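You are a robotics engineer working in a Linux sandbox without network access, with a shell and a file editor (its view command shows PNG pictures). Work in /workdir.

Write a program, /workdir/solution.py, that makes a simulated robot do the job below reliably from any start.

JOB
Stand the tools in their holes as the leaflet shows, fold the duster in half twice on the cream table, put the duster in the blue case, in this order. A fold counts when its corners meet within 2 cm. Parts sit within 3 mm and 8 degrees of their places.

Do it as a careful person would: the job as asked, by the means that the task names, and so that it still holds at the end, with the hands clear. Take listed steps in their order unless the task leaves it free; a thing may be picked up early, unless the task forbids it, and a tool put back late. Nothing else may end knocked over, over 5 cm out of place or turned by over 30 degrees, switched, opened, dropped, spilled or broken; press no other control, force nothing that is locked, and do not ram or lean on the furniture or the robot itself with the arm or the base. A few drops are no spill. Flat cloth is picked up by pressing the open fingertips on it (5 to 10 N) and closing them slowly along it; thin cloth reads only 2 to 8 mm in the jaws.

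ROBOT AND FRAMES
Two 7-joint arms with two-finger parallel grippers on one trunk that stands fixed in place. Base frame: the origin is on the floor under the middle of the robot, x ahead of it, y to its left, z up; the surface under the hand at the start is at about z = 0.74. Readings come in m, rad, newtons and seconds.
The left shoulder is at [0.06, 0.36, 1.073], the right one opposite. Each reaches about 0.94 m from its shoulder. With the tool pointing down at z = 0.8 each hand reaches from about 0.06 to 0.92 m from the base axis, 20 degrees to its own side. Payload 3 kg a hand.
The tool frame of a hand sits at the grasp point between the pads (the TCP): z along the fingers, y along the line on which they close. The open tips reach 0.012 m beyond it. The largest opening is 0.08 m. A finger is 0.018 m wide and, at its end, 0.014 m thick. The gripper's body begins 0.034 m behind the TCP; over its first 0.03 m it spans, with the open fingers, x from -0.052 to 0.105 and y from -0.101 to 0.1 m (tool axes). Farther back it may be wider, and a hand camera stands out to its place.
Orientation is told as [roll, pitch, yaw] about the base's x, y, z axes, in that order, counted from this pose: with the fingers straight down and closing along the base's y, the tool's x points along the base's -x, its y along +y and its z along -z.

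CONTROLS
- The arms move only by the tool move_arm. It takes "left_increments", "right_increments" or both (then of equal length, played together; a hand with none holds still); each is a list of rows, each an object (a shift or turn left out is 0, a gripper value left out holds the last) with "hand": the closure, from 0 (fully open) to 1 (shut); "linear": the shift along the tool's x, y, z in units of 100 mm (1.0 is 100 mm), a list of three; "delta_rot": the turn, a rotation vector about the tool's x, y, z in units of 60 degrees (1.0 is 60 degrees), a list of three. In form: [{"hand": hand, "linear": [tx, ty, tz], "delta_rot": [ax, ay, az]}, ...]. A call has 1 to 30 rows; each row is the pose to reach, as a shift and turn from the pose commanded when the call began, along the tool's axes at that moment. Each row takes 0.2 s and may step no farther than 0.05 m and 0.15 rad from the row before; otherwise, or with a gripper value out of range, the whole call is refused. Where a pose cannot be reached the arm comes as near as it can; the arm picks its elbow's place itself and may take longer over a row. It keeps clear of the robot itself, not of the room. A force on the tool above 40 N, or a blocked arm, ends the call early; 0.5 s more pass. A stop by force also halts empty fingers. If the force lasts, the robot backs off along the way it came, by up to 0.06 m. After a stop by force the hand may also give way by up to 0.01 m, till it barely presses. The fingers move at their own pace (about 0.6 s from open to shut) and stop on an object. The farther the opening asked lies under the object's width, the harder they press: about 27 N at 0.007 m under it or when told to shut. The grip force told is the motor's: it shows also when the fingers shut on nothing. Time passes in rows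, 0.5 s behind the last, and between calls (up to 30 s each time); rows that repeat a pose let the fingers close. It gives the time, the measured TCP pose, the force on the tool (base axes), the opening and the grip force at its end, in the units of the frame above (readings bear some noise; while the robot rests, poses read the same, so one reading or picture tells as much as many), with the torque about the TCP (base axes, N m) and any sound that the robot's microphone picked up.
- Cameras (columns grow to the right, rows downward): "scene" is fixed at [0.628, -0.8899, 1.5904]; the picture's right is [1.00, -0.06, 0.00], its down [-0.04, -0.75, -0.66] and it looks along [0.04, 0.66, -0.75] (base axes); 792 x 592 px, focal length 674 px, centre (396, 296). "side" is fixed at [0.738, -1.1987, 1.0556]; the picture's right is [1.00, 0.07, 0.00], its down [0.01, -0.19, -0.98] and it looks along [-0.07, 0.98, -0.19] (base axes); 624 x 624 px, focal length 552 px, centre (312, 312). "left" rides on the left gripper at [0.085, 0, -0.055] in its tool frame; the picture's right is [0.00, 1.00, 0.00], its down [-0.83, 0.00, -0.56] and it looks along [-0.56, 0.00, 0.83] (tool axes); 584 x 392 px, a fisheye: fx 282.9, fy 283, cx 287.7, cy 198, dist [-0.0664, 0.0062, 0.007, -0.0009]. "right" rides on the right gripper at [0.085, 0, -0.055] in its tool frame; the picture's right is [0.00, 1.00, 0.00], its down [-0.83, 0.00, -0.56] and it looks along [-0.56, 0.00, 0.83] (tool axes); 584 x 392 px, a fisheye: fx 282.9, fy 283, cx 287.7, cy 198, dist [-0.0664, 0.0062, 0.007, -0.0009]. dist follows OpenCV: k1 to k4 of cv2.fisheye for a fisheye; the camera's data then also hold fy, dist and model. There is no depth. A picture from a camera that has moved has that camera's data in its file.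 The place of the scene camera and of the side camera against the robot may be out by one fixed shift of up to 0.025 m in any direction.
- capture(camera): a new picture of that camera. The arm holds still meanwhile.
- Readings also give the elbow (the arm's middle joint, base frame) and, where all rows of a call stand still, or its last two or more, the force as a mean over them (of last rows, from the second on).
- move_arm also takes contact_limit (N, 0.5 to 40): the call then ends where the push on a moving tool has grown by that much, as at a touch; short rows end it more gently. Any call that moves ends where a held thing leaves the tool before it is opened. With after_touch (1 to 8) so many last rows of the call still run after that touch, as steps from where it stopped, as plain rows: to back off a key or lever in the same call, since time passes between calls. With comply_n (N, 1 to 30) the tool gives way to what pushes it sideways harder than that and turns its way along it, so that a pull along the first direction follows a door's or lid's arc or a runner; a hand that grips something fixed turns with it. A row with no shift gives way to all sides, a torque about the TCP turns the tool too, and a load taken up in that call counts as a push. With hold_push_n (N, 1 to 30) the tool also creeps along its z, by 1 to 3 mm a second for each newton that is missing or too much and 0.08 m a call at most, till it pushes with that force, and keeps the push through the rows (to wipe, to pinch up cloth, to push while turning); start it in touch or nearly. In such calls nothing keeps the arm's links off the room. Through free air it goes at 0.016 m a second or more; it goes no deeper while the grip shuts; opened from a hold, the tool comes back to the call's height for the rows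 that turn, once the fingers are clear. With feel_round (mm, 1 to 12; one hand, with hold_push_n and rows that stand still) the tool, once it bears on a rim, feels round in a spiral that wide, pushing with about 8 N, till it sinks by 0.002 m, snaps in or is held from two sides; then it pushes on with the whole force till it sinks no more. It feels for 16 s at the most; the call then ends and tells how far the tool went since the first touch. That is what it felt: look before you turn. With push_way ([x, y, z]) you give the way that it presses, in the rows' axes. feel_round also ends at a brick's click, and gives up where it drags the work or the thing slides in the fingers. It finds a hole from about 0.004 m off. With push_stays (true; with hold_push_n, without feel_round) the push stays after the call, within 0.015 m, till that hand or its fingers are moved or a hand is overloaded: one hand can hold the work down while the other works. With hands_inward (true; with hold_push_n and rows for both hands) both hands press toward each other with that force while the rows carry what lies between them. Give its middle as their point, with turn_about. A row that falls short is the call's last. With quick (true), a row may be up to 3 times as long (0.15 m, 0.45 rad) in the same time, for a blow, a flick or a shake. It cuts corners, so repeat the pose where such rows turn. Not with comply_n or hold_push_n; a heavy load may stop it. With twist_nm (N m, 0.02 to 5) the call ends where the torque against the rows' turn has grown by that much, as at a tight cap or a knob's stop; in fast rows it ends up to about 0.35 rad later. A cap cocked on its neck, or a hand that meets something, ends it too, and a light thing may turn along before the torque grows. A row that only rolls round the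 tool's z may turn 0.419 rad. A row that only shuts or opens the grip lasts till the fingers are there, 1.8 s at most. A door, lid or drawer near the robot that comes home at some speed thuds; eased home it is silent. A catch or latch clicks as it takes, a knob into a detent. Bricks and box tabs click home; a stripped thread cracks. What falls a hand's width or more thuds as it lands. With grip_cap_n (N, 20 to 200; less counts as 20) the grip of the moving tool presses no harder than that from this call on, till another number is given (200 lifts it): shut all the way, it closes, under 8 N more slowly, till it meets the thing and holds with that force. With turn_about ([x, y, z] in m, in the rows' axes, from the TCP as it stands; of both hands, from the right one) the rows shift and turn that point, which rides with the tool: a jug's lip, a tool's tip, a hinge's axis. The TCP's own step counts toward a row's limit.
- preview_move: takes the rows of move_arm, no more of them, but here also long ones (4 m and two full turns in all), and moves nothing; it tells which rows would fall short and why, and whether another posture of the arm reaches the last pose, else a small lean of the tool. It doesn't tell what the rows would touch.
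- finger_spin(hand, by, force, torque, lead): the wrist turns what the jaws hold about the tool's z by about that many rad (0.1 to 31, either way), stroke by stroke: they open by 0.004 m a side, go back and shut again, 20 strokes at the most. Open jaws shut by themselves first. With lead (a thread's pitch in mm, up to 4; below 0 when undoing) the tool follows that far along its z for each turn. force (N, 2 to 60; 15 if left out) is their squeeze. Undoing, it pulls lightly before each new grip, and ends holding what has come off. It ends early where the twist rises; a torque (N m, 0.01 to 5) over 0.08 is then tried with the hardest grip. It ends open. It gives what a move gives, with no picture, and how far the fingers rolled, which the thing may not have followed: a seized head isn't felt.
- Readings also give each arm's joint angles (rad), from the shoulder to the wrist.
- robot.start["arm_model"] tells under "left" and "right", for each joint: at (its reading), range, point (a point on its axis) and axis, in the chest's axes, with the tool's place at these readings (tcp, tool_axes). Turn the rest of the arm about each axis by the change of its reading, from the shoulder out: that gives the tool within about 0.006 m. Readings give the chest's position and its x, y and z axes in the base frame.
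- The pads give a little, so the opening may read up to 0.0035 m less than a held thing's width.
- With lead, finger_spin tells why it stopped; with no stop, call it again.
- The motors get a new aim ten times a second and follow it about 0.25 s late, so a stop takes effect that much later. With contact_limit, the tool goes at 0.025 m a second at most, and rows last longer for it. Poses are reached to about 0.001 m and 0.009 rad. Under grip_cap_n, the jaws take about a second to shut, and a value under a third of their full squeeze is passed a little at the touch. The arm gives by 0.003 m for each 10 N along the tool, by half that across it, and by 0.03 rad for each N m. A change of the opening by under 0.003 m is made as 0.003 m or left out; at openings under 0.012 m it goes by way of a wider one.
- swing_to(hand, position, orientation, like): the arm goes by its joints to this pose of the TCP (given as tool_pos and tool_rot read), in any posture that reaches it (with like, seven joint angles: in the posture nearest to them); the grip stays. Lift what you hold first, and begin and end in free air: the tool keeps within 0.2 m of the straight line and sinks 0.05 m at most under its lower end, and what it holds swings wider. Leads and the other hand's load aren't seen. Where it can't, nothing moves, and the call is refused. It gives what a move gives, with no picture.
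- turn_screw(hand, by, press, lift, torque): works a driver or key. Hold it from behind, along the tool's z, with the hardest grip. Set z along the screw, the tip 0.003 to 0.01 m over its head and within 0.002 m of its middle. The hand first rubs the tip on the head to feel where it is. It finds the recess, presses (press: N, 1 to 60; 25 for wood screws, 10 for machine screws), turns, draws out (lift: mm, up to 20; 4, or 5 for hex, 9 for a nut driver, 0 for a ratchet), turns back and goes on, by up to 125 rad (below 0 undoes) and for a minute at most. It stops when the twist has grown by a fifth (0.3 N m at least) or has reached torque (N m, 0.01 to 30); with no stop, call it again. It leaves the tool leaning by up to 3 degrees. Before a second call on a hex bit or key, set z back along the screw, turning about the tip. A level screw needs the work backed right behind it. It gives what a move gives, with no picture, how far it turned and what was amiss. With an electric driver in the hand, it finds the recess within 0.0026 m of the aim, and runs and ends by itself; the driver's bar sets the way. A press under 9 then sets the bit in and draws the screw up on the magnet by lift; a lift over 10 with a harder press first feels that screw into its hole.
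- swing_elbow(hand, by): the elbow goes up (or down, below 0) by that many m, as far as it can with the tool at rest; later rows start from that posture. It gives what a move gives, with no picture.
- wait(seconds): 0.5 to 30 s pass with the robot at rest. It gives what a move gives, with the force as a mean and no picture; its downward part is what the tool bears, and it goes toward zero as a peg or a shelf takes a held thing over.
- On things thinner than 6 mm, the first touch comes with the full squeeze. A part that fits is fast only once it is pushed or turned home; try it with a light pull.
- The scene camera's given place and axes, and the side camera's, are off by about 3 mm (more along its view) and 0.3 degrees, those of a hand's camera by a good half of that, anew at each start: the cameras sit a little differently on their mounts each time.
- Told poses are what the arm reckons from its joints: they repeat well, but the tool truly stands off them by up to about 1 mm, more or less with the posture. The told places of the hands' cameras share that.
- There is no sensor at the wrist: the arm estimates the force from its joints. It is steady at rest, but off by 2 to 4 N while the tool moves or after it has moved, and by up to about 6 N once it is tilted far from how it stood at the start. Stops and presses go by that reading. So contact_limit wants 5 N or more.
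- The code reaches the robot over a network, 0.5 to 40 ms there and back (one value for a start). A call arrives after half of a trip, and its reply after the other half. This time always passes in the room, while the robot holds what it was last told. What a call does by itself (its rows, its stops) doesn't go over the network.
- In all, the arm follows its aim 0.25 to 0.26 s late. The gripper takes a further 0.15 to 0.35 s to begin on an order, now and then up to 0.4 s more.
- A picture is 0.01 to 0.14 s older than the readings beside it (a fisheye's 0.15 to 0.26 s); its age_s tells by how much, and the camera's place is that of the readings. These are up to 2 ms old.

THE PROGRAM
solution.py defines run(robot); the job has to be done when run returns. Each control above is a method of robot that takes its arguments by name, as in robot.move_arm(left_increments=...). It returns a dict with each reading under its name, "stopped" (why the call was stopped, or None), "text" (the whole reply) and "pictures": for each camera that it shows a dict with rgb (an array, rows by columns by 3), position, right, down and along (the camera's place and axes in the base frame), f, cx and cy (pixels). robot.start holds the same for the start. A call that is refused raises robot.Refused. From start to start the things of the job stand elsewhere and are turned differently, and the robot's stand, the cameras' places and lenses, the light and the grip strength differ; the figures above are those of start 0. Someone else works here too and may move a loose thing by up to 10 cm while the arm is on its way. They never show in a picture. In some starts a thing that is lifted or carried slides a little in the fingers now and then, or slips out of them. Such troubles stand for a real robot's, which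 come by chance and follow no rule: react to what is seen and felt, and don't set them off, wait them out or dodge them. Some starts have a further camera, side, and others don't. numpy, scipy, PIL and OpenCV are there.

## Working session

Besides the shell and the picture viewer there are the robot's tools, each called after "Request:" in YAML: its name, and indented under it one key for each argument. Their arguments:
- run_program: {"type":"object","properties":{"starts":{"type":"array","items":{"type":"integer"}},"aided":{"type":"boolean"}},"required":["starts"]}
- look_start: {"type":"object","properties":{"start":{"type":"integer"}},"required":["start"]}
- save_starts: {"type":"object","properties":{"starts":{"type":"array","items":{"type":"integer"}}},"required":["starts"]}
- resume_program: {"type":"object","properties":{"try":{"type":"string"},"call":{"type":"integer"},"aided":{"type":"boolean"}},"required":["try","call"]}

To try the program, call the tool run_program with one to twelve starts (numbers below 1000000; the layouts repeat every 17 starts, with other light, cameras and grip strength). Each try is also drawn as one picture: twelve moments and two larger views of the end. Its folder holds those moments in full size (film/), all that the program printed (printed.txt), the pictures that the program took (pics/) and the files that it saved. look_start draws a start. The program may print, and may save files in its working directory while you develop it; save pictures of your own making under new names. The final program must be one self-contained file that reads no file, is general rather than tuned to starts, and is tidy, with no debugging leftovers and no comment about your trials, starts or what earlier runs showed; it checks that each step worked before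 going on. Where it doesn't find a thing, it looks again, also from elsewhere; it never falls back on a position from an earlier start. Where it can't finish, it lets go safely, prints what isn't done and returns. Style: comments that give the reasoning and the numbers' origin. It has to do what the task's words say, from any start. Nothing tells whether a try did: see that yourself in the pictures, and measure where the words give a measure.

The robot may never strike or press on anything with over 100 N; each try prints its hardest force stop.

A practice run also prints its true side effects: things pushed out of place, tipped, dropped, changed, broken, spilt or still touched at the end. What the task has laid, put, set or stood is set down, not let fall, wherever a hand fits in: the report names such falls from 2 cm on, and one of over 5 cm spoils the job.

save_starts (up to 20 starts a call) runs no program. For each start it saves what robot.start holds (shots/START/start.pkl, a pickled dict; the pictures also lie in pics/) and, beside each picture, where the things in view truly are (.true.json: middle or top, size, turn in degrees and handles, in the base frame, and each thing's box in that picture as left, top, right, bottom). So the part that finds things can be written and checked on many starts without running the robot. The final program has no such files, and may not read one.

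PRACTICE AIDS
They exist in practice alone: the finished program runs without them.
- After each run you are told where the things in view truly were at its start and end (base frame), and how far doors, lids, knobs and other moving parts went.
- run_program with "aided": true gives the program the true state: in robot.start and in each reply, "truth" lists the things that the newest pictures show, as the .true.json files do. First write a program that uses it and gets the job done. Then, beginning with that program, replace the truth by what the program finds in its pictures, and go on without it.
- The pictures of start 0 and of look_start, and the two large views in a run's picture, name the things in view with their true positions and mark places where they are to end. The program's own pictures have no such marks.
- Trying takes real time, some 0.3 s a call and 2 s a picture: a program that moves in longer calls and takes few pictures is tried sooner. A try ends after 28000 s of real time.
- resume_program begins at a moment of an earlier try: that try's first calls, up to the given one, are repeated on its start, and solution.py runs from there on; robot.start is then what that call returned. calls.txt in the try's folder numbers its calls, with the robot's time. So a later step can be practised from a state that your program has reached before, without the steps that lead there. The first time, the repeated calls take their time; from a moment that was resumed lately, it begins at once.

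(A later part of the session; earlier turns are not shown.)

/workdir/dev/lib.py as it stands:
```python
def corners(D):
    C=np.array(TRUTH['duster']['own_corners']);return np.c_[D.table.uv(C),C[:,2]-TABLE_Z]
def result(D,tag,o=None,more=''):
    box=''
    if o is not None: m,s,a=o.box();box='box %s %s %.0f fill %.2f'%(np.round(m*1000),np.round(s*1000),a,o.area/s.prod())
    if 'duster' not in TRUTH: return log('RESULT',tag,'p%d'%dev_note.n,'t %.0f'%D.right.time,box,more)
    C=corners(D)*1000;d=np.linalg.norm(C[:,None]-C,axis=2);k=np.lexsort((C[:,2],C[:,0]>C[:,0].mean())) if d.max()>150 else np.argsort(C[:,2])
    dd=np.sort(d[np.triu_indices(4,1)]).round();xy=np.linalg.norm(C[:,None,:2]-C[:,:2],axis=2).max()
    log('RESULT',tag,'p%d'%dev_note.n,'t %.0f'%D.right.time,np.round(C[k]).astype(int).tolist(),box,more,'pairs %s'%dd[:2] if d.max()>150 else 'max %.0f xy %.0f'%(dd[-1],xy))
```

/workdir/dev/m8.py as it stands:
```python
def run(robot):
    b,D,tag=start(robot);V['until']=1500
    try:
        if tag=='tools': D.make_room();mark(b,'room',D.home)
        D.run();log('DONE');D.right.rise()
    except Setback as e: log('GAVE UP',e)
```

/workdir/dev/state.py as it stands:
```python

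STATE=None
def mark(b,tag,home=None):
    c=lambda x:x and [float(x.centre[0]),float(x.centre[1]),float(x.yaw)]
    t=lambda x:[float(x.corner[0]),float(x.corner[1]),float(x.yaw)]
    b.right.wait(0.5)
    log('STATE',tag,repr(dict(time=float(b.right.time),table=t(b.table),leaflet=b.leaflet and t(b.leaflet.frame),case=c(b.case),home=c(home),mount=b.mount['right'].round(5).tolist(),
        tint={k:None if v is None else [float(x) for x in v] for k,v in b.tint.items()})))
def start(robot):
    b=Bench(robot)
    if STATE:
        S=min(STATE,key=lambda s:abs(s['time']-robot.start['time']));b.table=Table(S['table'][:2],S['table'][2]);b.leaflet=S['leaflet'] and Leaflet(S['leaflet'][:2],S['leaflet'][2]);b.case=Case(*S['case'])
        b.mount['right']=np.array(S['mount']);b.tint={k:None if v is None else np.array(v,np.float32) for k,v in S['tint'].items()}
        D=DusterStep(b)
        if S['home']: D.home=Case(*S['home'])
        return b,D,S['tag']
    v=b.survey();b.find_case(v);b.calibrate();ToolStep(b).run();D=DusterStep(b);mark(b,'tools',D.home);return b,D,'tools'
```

```bash
cd /workdir; wc -l src/*.py dev/lib.py dev/state.py dev/m8.py; cat build.sh; cat src/10_motion.py
```

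```text
   273 src/10_motion.py
   110 src/20_view.py
   104 src/25_table.py
   305 src/30_things.py
   124 src/40_bench.py
   238 src/50_tools.py
    85 src/60_case.py
   641 src/70_duster.py
     9 dev/lib.py
    17 dev/state.py
     6 dev/m8.py
  1912 total
#!/bin/bash
# build.sh [dev main]  -> solution.py (with #DEV lines)
cd /workdir; if [ -n "$1" ]; then cat $(ls src/*.py | grep -v 90_) dev/state.py $1; else cat src/*.py; fi > solution.py; python -c "import ast;ast.parse(open('solution.py').read())"
import pickle  #DEV
import itertools

import cv2
import numpy as np
from scipy import ndimage, optimize
from scipy.spatial.transform import Rotation

_log = open('log.txt', 'w')  #DEV
np.set_printoptions(precision=4, suppress=True, linewidth=200)  #DEV
def log(*a): _log.write(' '.join(str(x) for x in a) + '\n'); _log.flush()  #DEV

# ----------------------------------------------------------------------------
# Geometry. Lengths are in m, angles in degrees, points in the base frame.
# ----------------------------------------------------------------------------

UP = np.array([0.0, 0.0, 1.0])
TABLE_Z = 0.74                                  # from the task
TOOL_DOWN = np.diag([-1.0, 1.0, -1.0])          # the tool's axes at [0, 0, 0]
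SHOULDER = {'left': np.array([0.06, 0.36, 1.073]),
            'right': np.array([0.06, -0.36, 1.073])}
HAND_CAMERA = np.array([0.085, 0.0, -0.055])    # in the tool frame
MAX_OPENING = 0.08
TIP = 0.012                                     # fingertips beyond the TCP


class Setback(Exception):
    """A step did not work; the caller looks again and repeats it."""


def unit(v):
    v = np.asarray(v, float)
    return v / max(np.linalg.norm(v), 1e-12)


def at(p, z):
    """The point over or under p at height z."""
    return np.array([p[0], p[1], z])


def level(v):
    return at(v, 0.0)


def span(a, b):
    """Distance seen from above."""
    return float(np.hypot(a[0] - b[0], a[1] - b[1]))


def heading(angle):
    return np.array([np.cos(np.radians(angle)), np.sin(np.radians(angle)), 0.0])


def azimuth(v):
    return float(np.degrees(np.arctan2(v[1], v[0])))


def wrap(angle, about=0.0, period=360.0):
    return (angle - about + period / 2) % period - period / 2 + about


def turn(axis, angle):
    return Rotation.from_rotvec(np.asarray(axis, float) * np.radians(angle)).as_matrix()


def angle_between(A, B):
    return float(np.degrees(Rotation.from_matrix(A.T @ B).magnitude()))


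def pose(yaw, lean=0.0, roll=0.0):
    """Fingers down with the camera looking towards yaw; then leant so that they point
    that way (about the line on which they close), and rolled so that they point to the left."""
    return turn(heading(yaw), roll) @ turn(heading(yaw - 90), lean) @ turn(UP, yaw) @ TOOL_DOWN


def split(R):
    """The inverse of pose: the lean as a rotation vector in degrees, and the yaw."""
    axis = np.cross(-UP, R[:, 2])
    lean = np.degrees(np.arctan2(np.linalg.norm(axis), -R[2, 2]))
    upright = turn(unit(axis), -lean) @ R
    return unit(axis) * lean, azimuth(-upright[:, 0])


# ----------------------------------------------------------------------------
# Moving the arms
# ----------------------------------------------------------------------------

class Arm:
    """One arm. Moves are planned from the measured pose, so that what a stop or
    a push has left between the commanded and the true pose does not add up."""

    def __init__(self, robot, side):
        self.robot, self.side, self.shoulder = robot, side, SHOULDER[side]
        self.mirror = 1 if side == 'right' else -1      # the left arm is the right one's mirror image
        self.other = None

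    def read(self, reply):
        side = self.side
        self.p = np.array(reply[side + '_tool_pos'])
        self.R = Rotation.from_euler('xyz', reply[side + '_tool_rot']).as_matrix() @ TOOL_DOWN
        self.width = reply[side + '_width']
        self.force = np.array(reply[side + '_ft_force'])
        self.joints = np.array(reply[side + '_joint angles'])
        self.stopped = reply['stopped']
        self.text = reply['text']
        self.time = reply['time']  #DEV
        self.elbow = np.array(reply[side + '_elbow'])  #DEV

    def note(self, reply):
        self.read(reply)
        self.other.read(reply)

    def bearing(self, p):
        return azimuth(np.asarray(p) - self.shoulder)

    def wrist_turn(self, yaw, p):
        """The yaw against the arm's own direction. By arm_model the last joint
        allows -119 to 209 degrees of it; the angle is wrapped in the gap."""
        return wrap(self.mirror * (yaw - self.bearing(p)), 45.0)

    def yaw_free(self, yaw, p):
        return -100.0 <= self.wrist_turn(yaw, p) <= 190.0

    def stretch(self, p, R):
        """The wrist's distance from the shoulder. By arm_model the wrist lies 0.207 m
        behind the TCP and 0.088 m beside it, and the elbow allows 0.212 to 0.719 m."""
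        d = np.asarray(p) - 0.207 * R[:, 2] - self.shoulder
        along = d @ R[:, 2]
        return np.hypot(along, np.linalg.norm(d - along * R[:, 2]) - 0.088)

    def reaches(self, p, R):
        return 0.23 < self.stretch(p, R) < 0.704      # with some reserve at both ends

    def leant(self, p, R):
        """R, leant away from the shoulder or towards it as little as it takes to reach p."""
        axis = np.cross(heading(self.bearing(p)), UP) * (1 if self.stretch(p, R) > 0.5 else -1)
        for lean in range(61):
            if self.reaches(p, turn(axis, lean) @ R):
                break
        return turn(axis, lean) @ R

    def leg(self, start, goal, step, count=1):
        """Rows (place, axes, opening) from one pose to the next. Lean and yaw are
        blended apart, so the wrist never turns through the gap in its range."""
        (p0, R0), (p1, R1, opening) = start[:2], goal
        p1 = p0 if p1 is None else np.asarray(p1, float)
        R1 = R0 if R1 is None else R1
        (lean0, yaw0), (lean1, yaw1) = split(R0), split(R1)
        spin = wrap(yaw1 - yaw0)
        if abs(spin) > 20:
            spin = (self.mirror * (self.wrist_turn(yaw1, p1) - self.wrist_turn(yaw0, p0))
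                    + wrap(self.bearing(p1) - self.bearing(p0)))
        # A row may turn by 8.6 degrees and shift by 0.05 m at most.
        count = max(count, int(np.ceil(np.linalg.norm(p1 - p0) / step)),
                    int(np.ceil((abs(spin) + np.linalg.norm(lean1 - lean0)) / 8.0)))
        rows = []
        for s in np.arange(1, count + 1) / count:
            lean = Rotation.from_rotvec(lean0 + s * (lean1 - lean0), degrees=True).as_matrix()
            rows.append((p0 + s * (p1 - p0), lean @ pose(yaw0 + s * spin), opening))
        return rows

    def plan(self, goals, step):
        rows = [(self.p, self.R)]
        for goal in goals:
            rows += self.leg(rows[-1], goal[:3], step, goal[3])
        return rows[1:]

    def increments(self, rows, start):
        p0, R0 = start[:2]
        out = []
        for p, R, opening in rows:
            row = {'linear': (R0.T @ (p - p0) / 0.1).tolist(),
                   'delta_rot': (Rotation.from_matrix(R0.T @ R).as_rotvec(degrees=True) / 60).tolist()}
            if opening is not None:
                row['hand'] = float(np.clip(1 - opening / MAX_OPENING, 0, 1))
            out.append(row)
        return out

    def go(self, *goals, step=0.045, **options):
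        """Through the goals in turn (see to); a Setback unless the last is reached."""
        if not play({self: self.plan(goals, step)}, **options):
            raise Setback(f'the {self.side} arm did not get where it should')

    def attempt(self, *goals, step=0.045, **options):
        """The same for moves that may end at a touch: True if they ran through."""
        return play({self: self.plan(goals, step)}, **options)

    def swing(self, p, R):
        """By the joints, into the plain posture with the elbow up."""
        like = [np.radians(self.mirror * self.bearing(p)), 0.3, 0, 2.2, 0, 0.7,
                -np.radians(self.wrist_turn(split(R)[1], p))]
        angles = Rotation.from_matrix(R @ TOOL_DOWN).as_euler('xyz')
        try:
            self.note(self.robot.swing_to(hand=self.side, position=[float(x) for x in p],
                                          orientation=[float(x) for x in angles],
                                          like=[float(x) for x in like]))
        except self.robot.Refused as refusal:
            raise Setback(f'the {self.side} arm cannot swing: {refusal}')
        log(f'[{self.time:.0f}] swing', self.side, self.p, self.joints, self.stopped)  #DEV

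    def rise(self, z=0.95):
        """Straight up, as far as the arm gets in a few tries."""
        for _ in range(4):
            if self.p[2] > z - 0.02 or self.attempt(to(at(self.p, z)), step=0.025):
                break

    def unwind(self):
        """The arm picks its posture row by row, and over many moves it may wind itself up."""
        if abs(self.joints[2]) > 0.7 or abs(self.joints[4]) > 0.7:
            self.swing(self.p, self.R)

    def raise_elbow(self):
        """The arm picks its elbow's place itself and lets it sag to the side over time."""
        try:
            self.note(self.robot.swing_elbow(hand=self.side, by=0.3))
        except self.robot.Refused:
            pass    # it is as high as it gets

    def wait(self, seconds):
        self.note(self.robot.wait(seconds=seconds))

    def picture(self):
        """A hand camera's picture is up to 0.26 s old, so the arm settles first."""
        self.wait(0.5)
        reply = self.robot.capture(camera=self.side)
        dev_note(self, reply)  #DEV
        return reply['pictures'][self.side]


def to(p=None, R=None, opening=None, rows=1):
    """A goal: place, axes and opening (None keeps each), in at least so many rows."""
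    return p, R, opening, rows


def play(plans, **options):
    """Sends rows of one or both arms, 30 to a call. True if all were reached."""
    arms = list(plans)
    count = len(plans[arms[0]])
    starts = {arm: (arm.p, arm.R) for arm in arms}
    for first in range(0, count, 30):
        parts = {arm: plans[arm][first:first + 30] for arm in arms}
        rows = {arm.side + '_increments': arm.increments(parts[arm], starts[arm]) for arm in arms}
        try:
            arms[0].note(arms[0].robot.move_arm(**rows, **options))
        except arms[0].robot.Refused as refusal:
            raise Setback(f'a move was refused: {refusal}')
        starts = {arm: parts[arm][-1] for arm in arms}
        for arm in arms:
            off = np.linalg.norm(arm.p - starts[arm][0])
            short = off > 0.012 or angle_between(arm.R, starts[arm][1]) > 6
            if (short and not options) or (arm.stopped and 'contact_limit' not in options): log(f'[{arm.time:.0f}] !', arm.side, 'p', arm.p, 'off', arm.p - starts[arm][0], 'ang %.1f' % angle_between(arm.R, starts[arm][1]), 'q', arm.joints, 'F', arm.force, ' '.join(l for l in arm.text.split('\n') if 'short' in l)[:200] if not arm.stopped else arm.stopped[:160])  #DEV
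            if arm.stopped or (short and 'hold_push_n' not in options):
                return False
    return True


def together(goals, step=0.045, **options):
    """Both arms through their goals, leg by leg in step. True if all were reached."""
    plans = {arm: [(arm.p, arm.R)] for arm in goals}
    for legs in zip(*goals.values()):
        legs = dict(zip(goals, legs))
        count = max(len(arm.leg(plans[arm][-1], g[:3], step, g[3])) for arm, g in legs.items())
        for arm, g in legs.items():
            plans[arm] += arm.leg(plans[arm][-1], g[:3], step, count)
    return play({arm: rows[1:] for arm, rows in plans.items()}, **options)


TRUTH = {}  #DEV
def dev_note(arm, reply):  #DEV
    T = {t['name']: t for t in reply.get('truth', [])}; TRUTH.update(T)  #DEV
    dev_note.n = getattr(dev_note, 'n', 0) + 1  #DEV
    pickle.dump((reply['pictures'][arm.side], T, arm.p, arm.R), open('p%03d.pkl' % dev_note.n, 'wb'))  #DEV
dev_note.n = 0  #DEV
```

```bash
cd /workdir; cat src/50_tools.py
```

```text
# ----------------------------------------------------------------------------
# Step 1: the tools
# ----------------------------------------------------------------------------

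CARRY_Z = 0.85      # a carried tool's foot: over the tallest of the others even if it slides by 2 cm
HOVER_Z = 0.865     # the empty hand's TCP: the fingertips are 25 mm over the tallest tool


def tip_depth(lean):
    """How far the fingertips' lowest edge lies under the TCP; a finger is 0.018 m wide."""
    return TIP * np.cos(np.radians(lean)) + 0.009 * abs(np.sin(np.radians(lean)))


def hand_clearance(p, R, opening, standing):
    """The least gap between the hand at (p, R) and standing tools, given as (tool, foot).
    The fingers spread outwards towards the palm."""
    if not standing:
        return 1.0
    radius = np.concatenate([tool.r[::-6] for tool, _ in standing])
    x, y, z = ((np.vstack([foot + tool.z[::-6, None] * UP for tool, foot in standing]) - p) @ R).T
    rim = radius * abs(R[2, 0])     # by so much a leaning palm comes nearer to a top's edge
    outer = opening / 2 + 0.015 + 0.7 * np.clip(-z, 0, None)
    return min(np.max([low - x - radius, x - high - radius, abs(y) - half - radius, z - front - rim], axis=0).min()
               for low, high, half, front in (*HAND_PARTS, (-0.011, 0.011, outer, TIP)))


class ToolStep:
    def __init__(self, bench):
        self.bench, self.arm = bench, bench.right
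        self.waiting = {}       # {tool: foot} of the tools that are not yet in their holes
        self.ruled_out = []     # (tool, place) where a close look did not show that tool
        self.done = []

    def seat(self, tool):
        return self.bench.case.seat(tool)

    def others(self, tool):
        return [(t, self.seat(t)) for t in self.done] + [item for item in self.waiting.items() if item[0] is not tool]

    def search(self, shift=0.0):
        """Finds the tools that are still to be moved, in views from three sides."""
        bench, table = self.bench, self.bench.table
        views = [bench.look(table.point(u + shift, v + shift, z), table.yaw + yaw, lean) for u, v, z, yaw, lean in
                 ((-0.02, 0.31, 1.02, 0, -10), (0.14, 0.22, 1.05, 90, -15), (0.30, 0.29, 1.04, 180, -10))]
        bench.table = fit_table(views, table) or table
        bench.leaflet = find_leaflet(views, table) or bench.leaflet
        places = table.grid((0.003, 0.42), (0.003, WALL_V), 0.003).reshape(-1, 3)
        for tool in self.done:
            places = places[np.linalg.norm((places - self.seat(tool))[:, :2], axis=1) > 0.018]
        self.waiting = find_tools(views, [t for t in TOOLS if t not in self.done], places, self.ruled_out)

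    def best_yaw(self, tool, p, lean, bonus=lambda yaw: 0):
        """The yaw that leaves the hand at p the most room, as (worth, yaw).
        5 mm are room enough; beyond that an easy wrist counts for more."""
        bench, arm, others, best = self.bench, self.arm, self.others(tool), (-1.0, None)
        high = at(p, CARRY_Z + 0.045)
        for yaw in range(0, 360, 10):
            R = pose(yaw, lean)
            if arm.yaw_free(yaw, p) and arm.reaches(p, R) and arm.reaches(p + 0.05 * UP, R):
                worth = min(hand_clearance(p, R, tool.opening, others), 0.005,
                            bench.room(p, R) - 0.003, bench.room(high, R) - 0.003)
                worth += bonus(yaw) - 3e-6 * abs(arm.wrist_turn(yaw, p) - 30)
                best = max(best, (worth, yaw), key=lambda b: b[0])
        return best

    def plan_release(self, tool, rise, lean):
        """(worth, yaw, TCP's height) at the hole. The tool goes home, or as far as the fingertips
        allow; where the hand is cramped it is let go 10 mm deep and sinks the other 10 itself."""
        seat = self.seat(tool)

        def hole_in_sight(yaw):
            """The camera, behind the hand, should not have a seated tool before the hole."""
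            return -0.0015 * any(unit(seat - self.seat(t)) @ heading(yaw) > 0.75 for t in self.done)

        plans = []
        for foot_z, cost in ((HOLE_FLOOR_Z, 0.0), (RIM_Z - 0.010, 0.001)):
            z = max(foot_z + rise, RIM_Z + tip_depth(lean) + 0.001)
            worth, yaw = self.best_yaw(tool, at(seat, z), lean, hole_in_sight)
            plans.append((worth - cost, yaw, z))
            if worth > 0.004:
                break
        return max(plans, key=lambda plan: plan[0])

    def plan_grip(self, tool, foot):
        """How to hold the tool so that the hand clears its neighbours both where it stands and
        at its hole: (TCP over the foot, lean, yaw). The hand leans only about the line on which
        it closes, which leaves the tool upright. A deep grip is best: it outlasts a slide."""
        best = (-0.5, None)
        for lean in (0, 10, -10, 20, -20, 30, -30, -40):
            for rise in tool.grips:
                cost = 0.25 * (rise - tool.grips[0]) + 3e-5 * abs(lean)
                own_top = (tool.height - rise) * np.cos(np.radians(lean)) + tool.r[-1] * abs(np.sin(np.radians(lean)))
                if own_top > 0.0315 or 0.022 - cost < best[0]:
                    continue    # its top would meet the palm, or this grip cannot be the best
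                pick, yaw = self.best_yaw(tool, foot + rise * UP, lean)
                place = self.plan_release(tool, rise, lean)[0]
                worth = pick + place + 4 * min(pick, place, 0.003) - cost
                if worth > best[0]:
                    best = worth, (rise, lean, yaw)
                    dev = pick, place  #DEV
        if best[1] is None:
            raise Setback(f'the {tool.name} is out of reach')
        log('grip', tool.name, '%.3f %d %d' % best[1], 'room %.4f %.4f' % dev)  #DEV
        return best[1]

    def close_views(self, p, last_yaw):
        """Two views at a right angle from over p, which shows between the fingers."""
        bench, arm, p = self.bench, self.arm, at(p, HOVER_Z)

        def nearest(wanted, period):
            clear = [a for a in range(0, 360, 10) if arm.yaw_free(a, p) and bench.room(p, arm.leant(p, pose(a))) > 0.008]
            return min(clear or [arm.bearing(p)],
                       key=lambda a: abs(wrap(a - wanted, 0, period)) + 0.02 * abs(arm.wrist_turn(a, p) - 45))

        views, last_yaw = [], nearest(last_yaw, 360)
        for yaw in (nearest(last_yaw + 90, 180), last_yaw):
            bench.travel(arm, p, arm.leant(p, pose(yaw)), MAX_OPENING, over=HOVER_Z)
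            views.append(bench.view(arm))
        return views

    def pick(self, tool):
        """Takes the standing tool; returns the TCP's height over its foot and the hand's lean."""
        bench, arm, near = self.bench, self.arm, self.waiting[tool]
        views = self.close_views(near, self.plan_grip(tool, near)[2])
        foot = pin_down(views, tool, near)
        alike = [likeness([view], tool, foot[None], UP, 0.002, 0.002)[0] for view in views]
        log('pin', tool.name, foot, np.round(alike, 2), TRUTH.get(tool.name, {}).get('centre'))  #DEV
        if np.mean(alike) < 0.6 or min(alike) < 0.3:
            self.ruled_out.append((tool, near))
            raise Setback(f'the {tool.name} is not where it seemed to be')
        rise, lean, yaw = self.plan_grip(tool, foot)
        p, R = foot + rise * UP, pose(yaw, lean)
        bench.travel(arm, at(p, HOVER_Z + 0.01), arm.leant(at(p, HOVER_Z + 0.01), R), tool.opening, over=HOVER_Z)
        arm.go(to(at(p, foot[2] + tool.height + 0.022), R, rows=3))
        # A fingertip may come down on the block or the case; the grip is then that much higher.
        slow = at(p, max(p[2], RIM_Z + tip_depth(lean) + 0.004))
        if not arm.attempt(to(slow, R, rows=8), to(p, R, rows=1 + int((slow[2] - p[2]) / 0.003)), contact_limit=6):
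            log('touch', arm.p - p, arm.force)  #DEV
            if arm.p[2] - foot[2] > tool.grips[-1]:
                raise Setback(f'the hand met something over the {tool.name}')
            p = at(p, arm.p[2] + 0.002)
        arm.attempt(to(p, R), to(opening=0.0), to())
        rise = arm.p[2] - foot[2]
        log('grasp', arm.width, arm.p - p, arm.force)  #DEV
        if abs(arm.width + 0.0005 - tool.width_at(rise)) > 0.0035:
            raise Setback(f'the {tool.name} is not between the pads')
        del self.waiting[tool]
        up = at(arm.p, CARRY_Z + rise)
        arm.attempt(to(arm.p + 0.02 * UP, rows=3), to(arm.p + 0.05 * UP), to(up, arm.leant(up, R)), step=0.03)
        return rise, lean

    def check_held(self, tool):
        if self.arm.width < 0.003:      # the thinnest part of any tool reads 0.006
            raise Setback(f'the {tool.name} has slipped out')

    def sight_hole(self, tool, rise, R):
        """Hovers over the tool's hole and measures it afresh: the case may have been moved."""
        bench, arm = self.bench, self.arm
        hole = bench.case.holes()[tool.hole]
        over = at(hole, CARRY_Z + rise)
        bench.travel(arm, over, arm.leant(over, R), over=over[2])
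        holes = find_holes(bench.view(arm), bench.case, [t.hole for t in TOOLS if t not in self.done])
        log('holes', {k: np.round((h - bench.case.holes()[k])[:2] * 1000, 1) for k, h in holes.items()})  #DEV
        T = TRUTH.get(tool.name); T and log('inhand', tool.name.split()[-1], np.round((arm.p - rise * UP + tool.height / 2 * UP - T['centre']) * 1000, 1), T['tilt'], arm.width)  #DEV
        if tool.hole not in holes:
            return None
        bench.case.centre += level(holes[tool.hole] - hole)
        return holes[tool.hole]

    def insert(self, tool, hole, rise, R, lowest):
        """Lowers the held tool into the hole. True if it was felt to go in."""
        arm, on_rim = self.arm, RIM_Z + rise
        arm.go(to(at(hole, on_rim + 0.035), R, rows=2))     # a tool that has slid hangs lower
        arm.attempt(to(at(hole, on_rim + 0.008), R, rows=6), to(at(hole, on_rim - 0.004), R, rows=5),
                    to(at(hole, lowest), R, rows=5), contact_limit=5)
        stop = arm.p[2]
        log('down', 'foot %.4f' % (arm.p[2] - rise), arm.force, arm.width, (arm.p - hole)[:2])  #DEV
        self.check_held(tool)
        if stop < on_rim - 0.007:
            return True
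        arm.attempt(to(rows=10), hold_push_n=6, feel_round=3, push_way=(arm.R.T @ -UP).tolist())
        log('feel', 'foot %.4f' % (arm.p[2] - rise), arm.force, arm.width, (arm.p - hole)[:2], arm.stopped)  #DEV
        return arm.p[2] < stop - 0.007

    def let_go(self, tool):
        arm = self.arm
        arm.attempt(to(opening=max(tool.opening, arm.width)), to(), to())
        up = at(arm.p, max(HOVER_Z + 0.01, arm.p[2] + 0.05))
        arm.attempt(to(arm.p + 0.045 * UP, rows=3), to(up, arm.leant(up, arm.R)), to(opening=MAX_OPENING))

    def missing(self):
        """The tools that do not show in their holes, in a slanting view square to the strip."""
        bench, arm = self.bench, self.arm
        if not bench.measure_case(bench.case):
            bench.find_case()
        over = at(bench.case.holes().mean(0), TRAVEL_Z)
        yaw = min((bench.case.yaw + 90, bench.case.yaw - 90), key=lambda a: abs(arm.wrist_turn(a, over) - 45))
        bench.travel(arm, over, arm.leant(over, pose(yaw)), MAX_OPENING)
        view = bench.view(arm)
        log('seated', ['%.2f' % shows_seated(view, t, self.seat(t)) for t in TOOLS])  #DEV
        return [t for t in TOOLS if shows_seated(view, t, self.seat(t)) < 0.5]

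    def move(self, tool):
        rise, lean = self.pick(tool)
        for _ in range(3):
            self.check_held(tool)
            _, yaw, lowest = self.plan_release(tool, rise, lean)
            R = pose(self.arm.bearing(self.seat(tool)) if yaw is None else yaw, lean)
            hole = self.sight_hole(tool, rise, R)
            if hole is not None:
                break
            log('CASE LOST')  #DEV
            self.bench.find_case()
        else:
            raise Setback(f'the hole for the {tool.name} does not show')
        felt = self.insert(tool, hole, rise, R, lowest)
        self.let_go(tool)
        # A tool that has slid in the fingers stops early although it is home; a picture tells.
        if not felt and tool in self.missing():
            raise Setback(f'the {tool.name} did not go into its hole')
        self.done.append(tool)

    def run(self):
        self.search()
        for tool in TOOLS:
            for attempt in range(4):
                try:
                    if tool not in self.waiting:
                        raise Setback(f'the {tool.name} was not found')
                    self.move(tool)
                    break
                except Setback as setback:
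                    log('SETBACK %.0f' % self.arm.time, setback)  #DEV
                    self.let_go(tool)
                    self.search(0.02 * (attempt % 2))
        log('FINAL', [t.name for t in self.missing()])  #DEV
```

```bash
cd /workdir; cat src/40_bench.py src/60_case.py
```

```text
# ----------------------------------------------------------------------------
# The workplace: both arms and what is known of the table and the case
# ----------------------------------------------------------------------------

TRAVEL_Z = 0.90     # with the TCP here, an empty hand clears the tallest tool (top at 0.83)
WALL_V = 0.635      # the table is this deep and stands against the wall
# The box that the task gives for the hand is mostly air. Its parts as pictures show them, in
# the tool frame, as (lowest x, highest x, half width, z at which each begins): the palm, its
# thicker back, a small box behind it and the camera.
HAND_PARTS = ((-0.025, 0.025, 0.101, -0.034), (-0.034, 0.034, 0.101, -0.058),
              (-0.054, 0.0, 0.035, -0.04), (0.0, 0.104, 0.02, -0.036))
HULL = np.vstack([[(x, y, z) for *xs, half, front in HAND_PARTS for x in np.linspace(*xs, 3)
                   for y in np.linspace(-half, half, 7) for z in (front, -0.07, -0.10)],
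                  *(0.06 * ring(12) - back * UP for back in (0.15, 0.2, 0.25))])     # the wrist


class Bench:
    def __init__(self, robot):
        self.robot = robot
        self.left, self.right = Arm(robot, 'left'), Arm(robot, 'right')
        self.left.other, self.right.other = self.right, self.left
        self.left.note(robot.start)
        self.mount = {'left': np.zeros(6), 'right': np.zeros(6)}
        self.tint = {'left': None, 'right': None}
        self.table = self.case = self.leaflet = None

    def view(self, arm):
        picture = arm.picture()
        view = View(picture, arm.width, self.mount[arm.side], self.tint[arm.side])
        self.tint[arm.side] = view.tint
        return view

    def room(self, p, R):
        """The hand's distance from the tall things: the leaflet and the wall."""
        if self.leaflet is None:
            return 1.0
        points = p + HULL @ R.T
        return min(self.leaflet.distance(points).min(), WALL_V - self.table.uv(points)[:, 1].max())

    def travel(self, arm, p, R, opening=None, over=TRAVEL_Z):
        """Up, across and down, so that the hand passes over everything on the table.
        If it would brush the leaflet or the wall, it does its turning further in front."""
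        z = max(over, min(arm.p[2], p[2]))
        up = [to(at(arm.p, z))] if arm.p[2] < z - 0.01 else []
        down = [to(at(p, z), R, opening)] if p[2] < z - 0.01 else []
        routes = [up + down + [to(p, R, opening)]]
        if self.leaflet is not None:
            front = self.table.point(0.12, 0.25, z)
            routes.append(up + [to(front), to(front, R)] + down + [to(p, R, opening)])
        routes = [[to(q, arm.leant(q, S), w) for q, S, w in arm.plan(goals, 0.045)] for goals in routes]
        try:
            arm.go(*max(routes, key=lambda goals: min(0.005, *(self.room(*goal[:2]) for goal in goals))), step=0.046)
        except Setback:
            # The arm picks its elbow's place itself and may have wound itself up. A swing may sink by 0.05 m.
            if arm.stopped:
                raise
            arm.rise()
            if arm.p[2] < 0.85:
                raise
            arm.swing(at(p, z + 0.05), R)
            arm.go(to(p, R, opening))

    def look(self, camera, yaw, lean=-18.0):
        """A view with the right hand's camera at the given place. At a lean of -18 it
        looks nearly straight down, with the fingers out of the picture's middle."""
        arm, R = self.right, pose(yaw, lean)
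        for _ in range(3):
            R = arm.leant(camera - R @ HAND_CAMERA, pose(yaw, lean))
        self.travel(arm, camera - R @ HAND_CAMERA, R)
        return self.view(arm)

    def park_left(self):
        """In front of its own shoulder, out of the other arm's way and its pictures."""
        arm = self.left
        arm.go(to(at(arm.p, max(arm.p[2], 1.0))), to(arm.shoulder + [0.36, -0.06, 0.06], pose(-10)))

    def survey(self):
        """Finds the table's corner from high over the space that both arms reach."""
        self.park_left()
        for camera in ([0.44, -0.22, 1.25], [0.50, -0.10, 1.20], [0.40, -0.34, 1.30]):
            self.tint['right'] = None
            view = self.look(np.array(camera), 45)
            rough = find_table(view)
            self.table = rough and fit_table([view], rough)
            if self.table:
                return view
        raise Setback('the table was not found')

    def find_case(self, view=None):
        """Looks for the case all over the table, then measures it from over its middle."""
        table = self.table
        for u, v in ((0.25, 0.10), (0.40, 0.05), (0.10, 0.05)):
            view = view or self.look(table.point(u, v, 1.2), table.yaw + 90)
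            case, score = find_case(view, table.grid((-0.1, 0.8), (-0.1, 0.7), 0.004), np.arange(0, 360, 4))
            log('case', case.centre, case.yaw, score)  #DEV
            if score > 0.5 and self.measure_case(case):
                return
            view = None
        raise Setback('the blue case was not found')

    def measure_case(self, case):
        yaw = self.right.bearing(case.centre) + 20
        case, contrast = fit_case(self.look(at(case.centre, 1.02), yaw), case)
        log('case fit', case.centre, '%.1f %.2f' % (case.yaw, contrast), TRUTH.get('blue case', {}).get('centre'), TRUTH.get('blue case', {}).get('yaw'))  #DEV
        if contrast > 0.55:
            self.case = case
        return contrast > 0.55

    def calibrate(self):
        """The holes leave 1 mm of play, less than the camera's mounting error; seen
        with the hand turned three ways they give that error."""
        arm, sightings = self.right, []
        middle = self.case.holes().mean(0)
        yaws = sorted((self.case.yaw + 90 * k for k in range(4)), key=lambda a: arm.wrist_turn(a, middle))
        for yaw in [a for a in yaws if arm.yaw_free(a, middle)][:3]:
            view = self.look(at(middle, 0.95), yaw)
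            holes = find_holes(view, self.case, list(range(len(TOOLS))))
            if len(holes) >= 4:
                sightings.append((view, holes))
        if len(sightings) < 3:
            raise Setback('the holes of the case did not show')
        self.mount['right'], self.case = calibrate(sightings, self.case)


# ----------------------------------------------------------------------------
# Sliding the case. It stands on the only part of the table that both arms reach,
# so it is slid aside for the folding and afterwards back to where it stood.
# ----------------------------------------------------------------------------

WALL_GRIP_Z = RIM_Z - 0.001     # 13 mm of the wall lie between the pads
WALL_OPENING = 0.02
# Places on the walls' middle line, far enough from the strip for the palm to miss the
# tools, and the yaw against the case's at which the fingers close across the wall.
WALL_GRIPS = ([(x, -0.1175, 0) for x in (0.0, -0.06, 0.06)]
              + [(x, y, 90) for x in (-0.0935, 0.0935) for y in (-0.03, -0.085)])


def case_route(case, goal, turning_place, long_way=False):
    """Places of the case on its way, 15 mm or 5 degrees apart. It turns only where there is room."""
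    spin = wrap(goal.yaw - case.yaw)
    spin -= 360 * np.sign(spin) * long_way
    stops = [np.r_[case.centre[:2], case.yaw], np.r_[goal.centre[:2], case.yaw + spin]]
    if abs(spin) > 20:
        stops[1:1] = np.r_[turning_place[:2], case.yaw], np.r_[turning_place[:2], case.yaw + spin]
    route = [case]
    for a, b in zip(stops, stops[1:]):
        count = 1 + int(max(span(a, b) / 0.015, abs(b[2] - a[2]) / 5))
        route += [Case(*x) for x in np.linspace(a, b, count + 1)[1:]]
    return route


def plan_slide(bench, goal, free=lambda p: 0.0):
    """The hand's poses for the wall grip that takes the case farthest towards the goal.
    free(p) is a bonus for grips with nothing beside the wall."""
    arm, case, best = bench.right, bench.case, (-9.0, None)
    ways = (False, True) if abs(wrap(goal.yaw - case.yaw)) > 150 else (False,)
    for route in (case_route(case, goal, bench.table.point(0.41, 0.15), way) for way in ways):
        for (x, y, across), flip, lean in itertools.product(WALL_GRIPS, (0, 180), (0, 15, -15, 30, -30)):
            poses = [(c.point(x, y, WALL_GRIP_Z), pose(c.yaw + across + flip, lean)) for c in route]
            if hand_clearance(*poses[0], WALL_OPENING, case.standing()) < 0.008:
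                continue
            wrist = np.unwrap([arm.wrist_turn(split(R)[1], p) for p, R in poses], period=360)
            fine = [arm.reaches(p, R) and -100 <= w <= 190 and bench.room(p, R) > 0.01
                    for (p, R), w in zip(poses, wrist)]
            count = (fine + [False]).index(False)
            worth = count / len(poses) - 0.002 * abs(lean) - 0.1 * np.hypot(x, y) + free(poses[0][0])
            if count > 1 and worth > best[0]:
                best = worth, poses[:count]
                dev = x, y, flip, lean, count, len(poses)  #DEV
    if best[1] is None:
        raise Setback('no wall of the case can be reached')
    log('slide plan', dev)  #DEV
    return best[1]


def slide_case(bench, goal, free=lambda p: 0.0):
    """Slides the case by one of its walls until a picture shows it at the goal."""
    arm = bench.right
    for tries in range(6):
        # The case twists in the fingers by some degrees, so the last few are not worth many tries.
        if span(bench.case.centre, goal.centre) < 0.01 + 0.004 * tries and abs(wrap(bench.case.yaw - goal.yaw)) < 5 + 4 * tries:
            return
        poses = plan_slide(bench, goal, free)
        p, R = poses[0]
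        bench.travel(arm, at(p, RIM_Z + 0.025), R, WALL_OPENING)
        if arm.attempt(to(p, R, rows=8), contact_limit=6):
            arm.attempt(to(opening=0.0), to())
            log('wall', arm.width, arm.force)  #DEV
            if 0.002 < arm.width < 0.009:       # the wall is 4 to 5 mm thick
                wall = arm.width
                arm.attempt(*(to(p, R) for p, R in poses[1:]), to())
                # The case lags in a turn and pries the fingers (0.018 m wide) apart, which tells by how much.
                lag = np.degrees(np.arcsin(np.clip((arm.width - wall) / 0.018, 0, 0.4)))
                turned = wrap(split(poses[-1][1])[1] - split(poses[max(-len(poses), -12)][1])[1])
                if lag > 4 and abs(turned) > 4:
                    arm.attempt(to(R=turn(UP, np.sign(turned) * lag) @ arm.R, rows=4), to())
                log('lag', lag, turned)  #DEV
                log('slid', arm.width, arm.force, arm.p - poses[-1][0])  #DEV
        # The case has moved with the hand as far as that got.
        reached = min(poses, key=lambda q: span(q[0], arm.p) + 0.002 * angle_between(q[1], arm.R))
        spin = split(reached[1])[1] - split(poses[0][1])[1]
        centre = reached[0] + turn(UP, spin) @ (bench.case.centre - poses[0][0])
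        arm.attempt(to(opening=WALL_OPENING), to(), to(arm.p + 0.03 * UP, rows=2))
        if not bench.measure_case(Case(*centre[:2], bench.case.yaw + spin)):
            bench.find_case()
        log('case at', bench.table.uv(bench.case.centre), wrap(bench.case.yaw - bench.table.yaw), 'expected', bench.table.uv(centre), '%.0f s' % arm.time)  #DEV
    raise Setback('the case could not be slid to its place')
```

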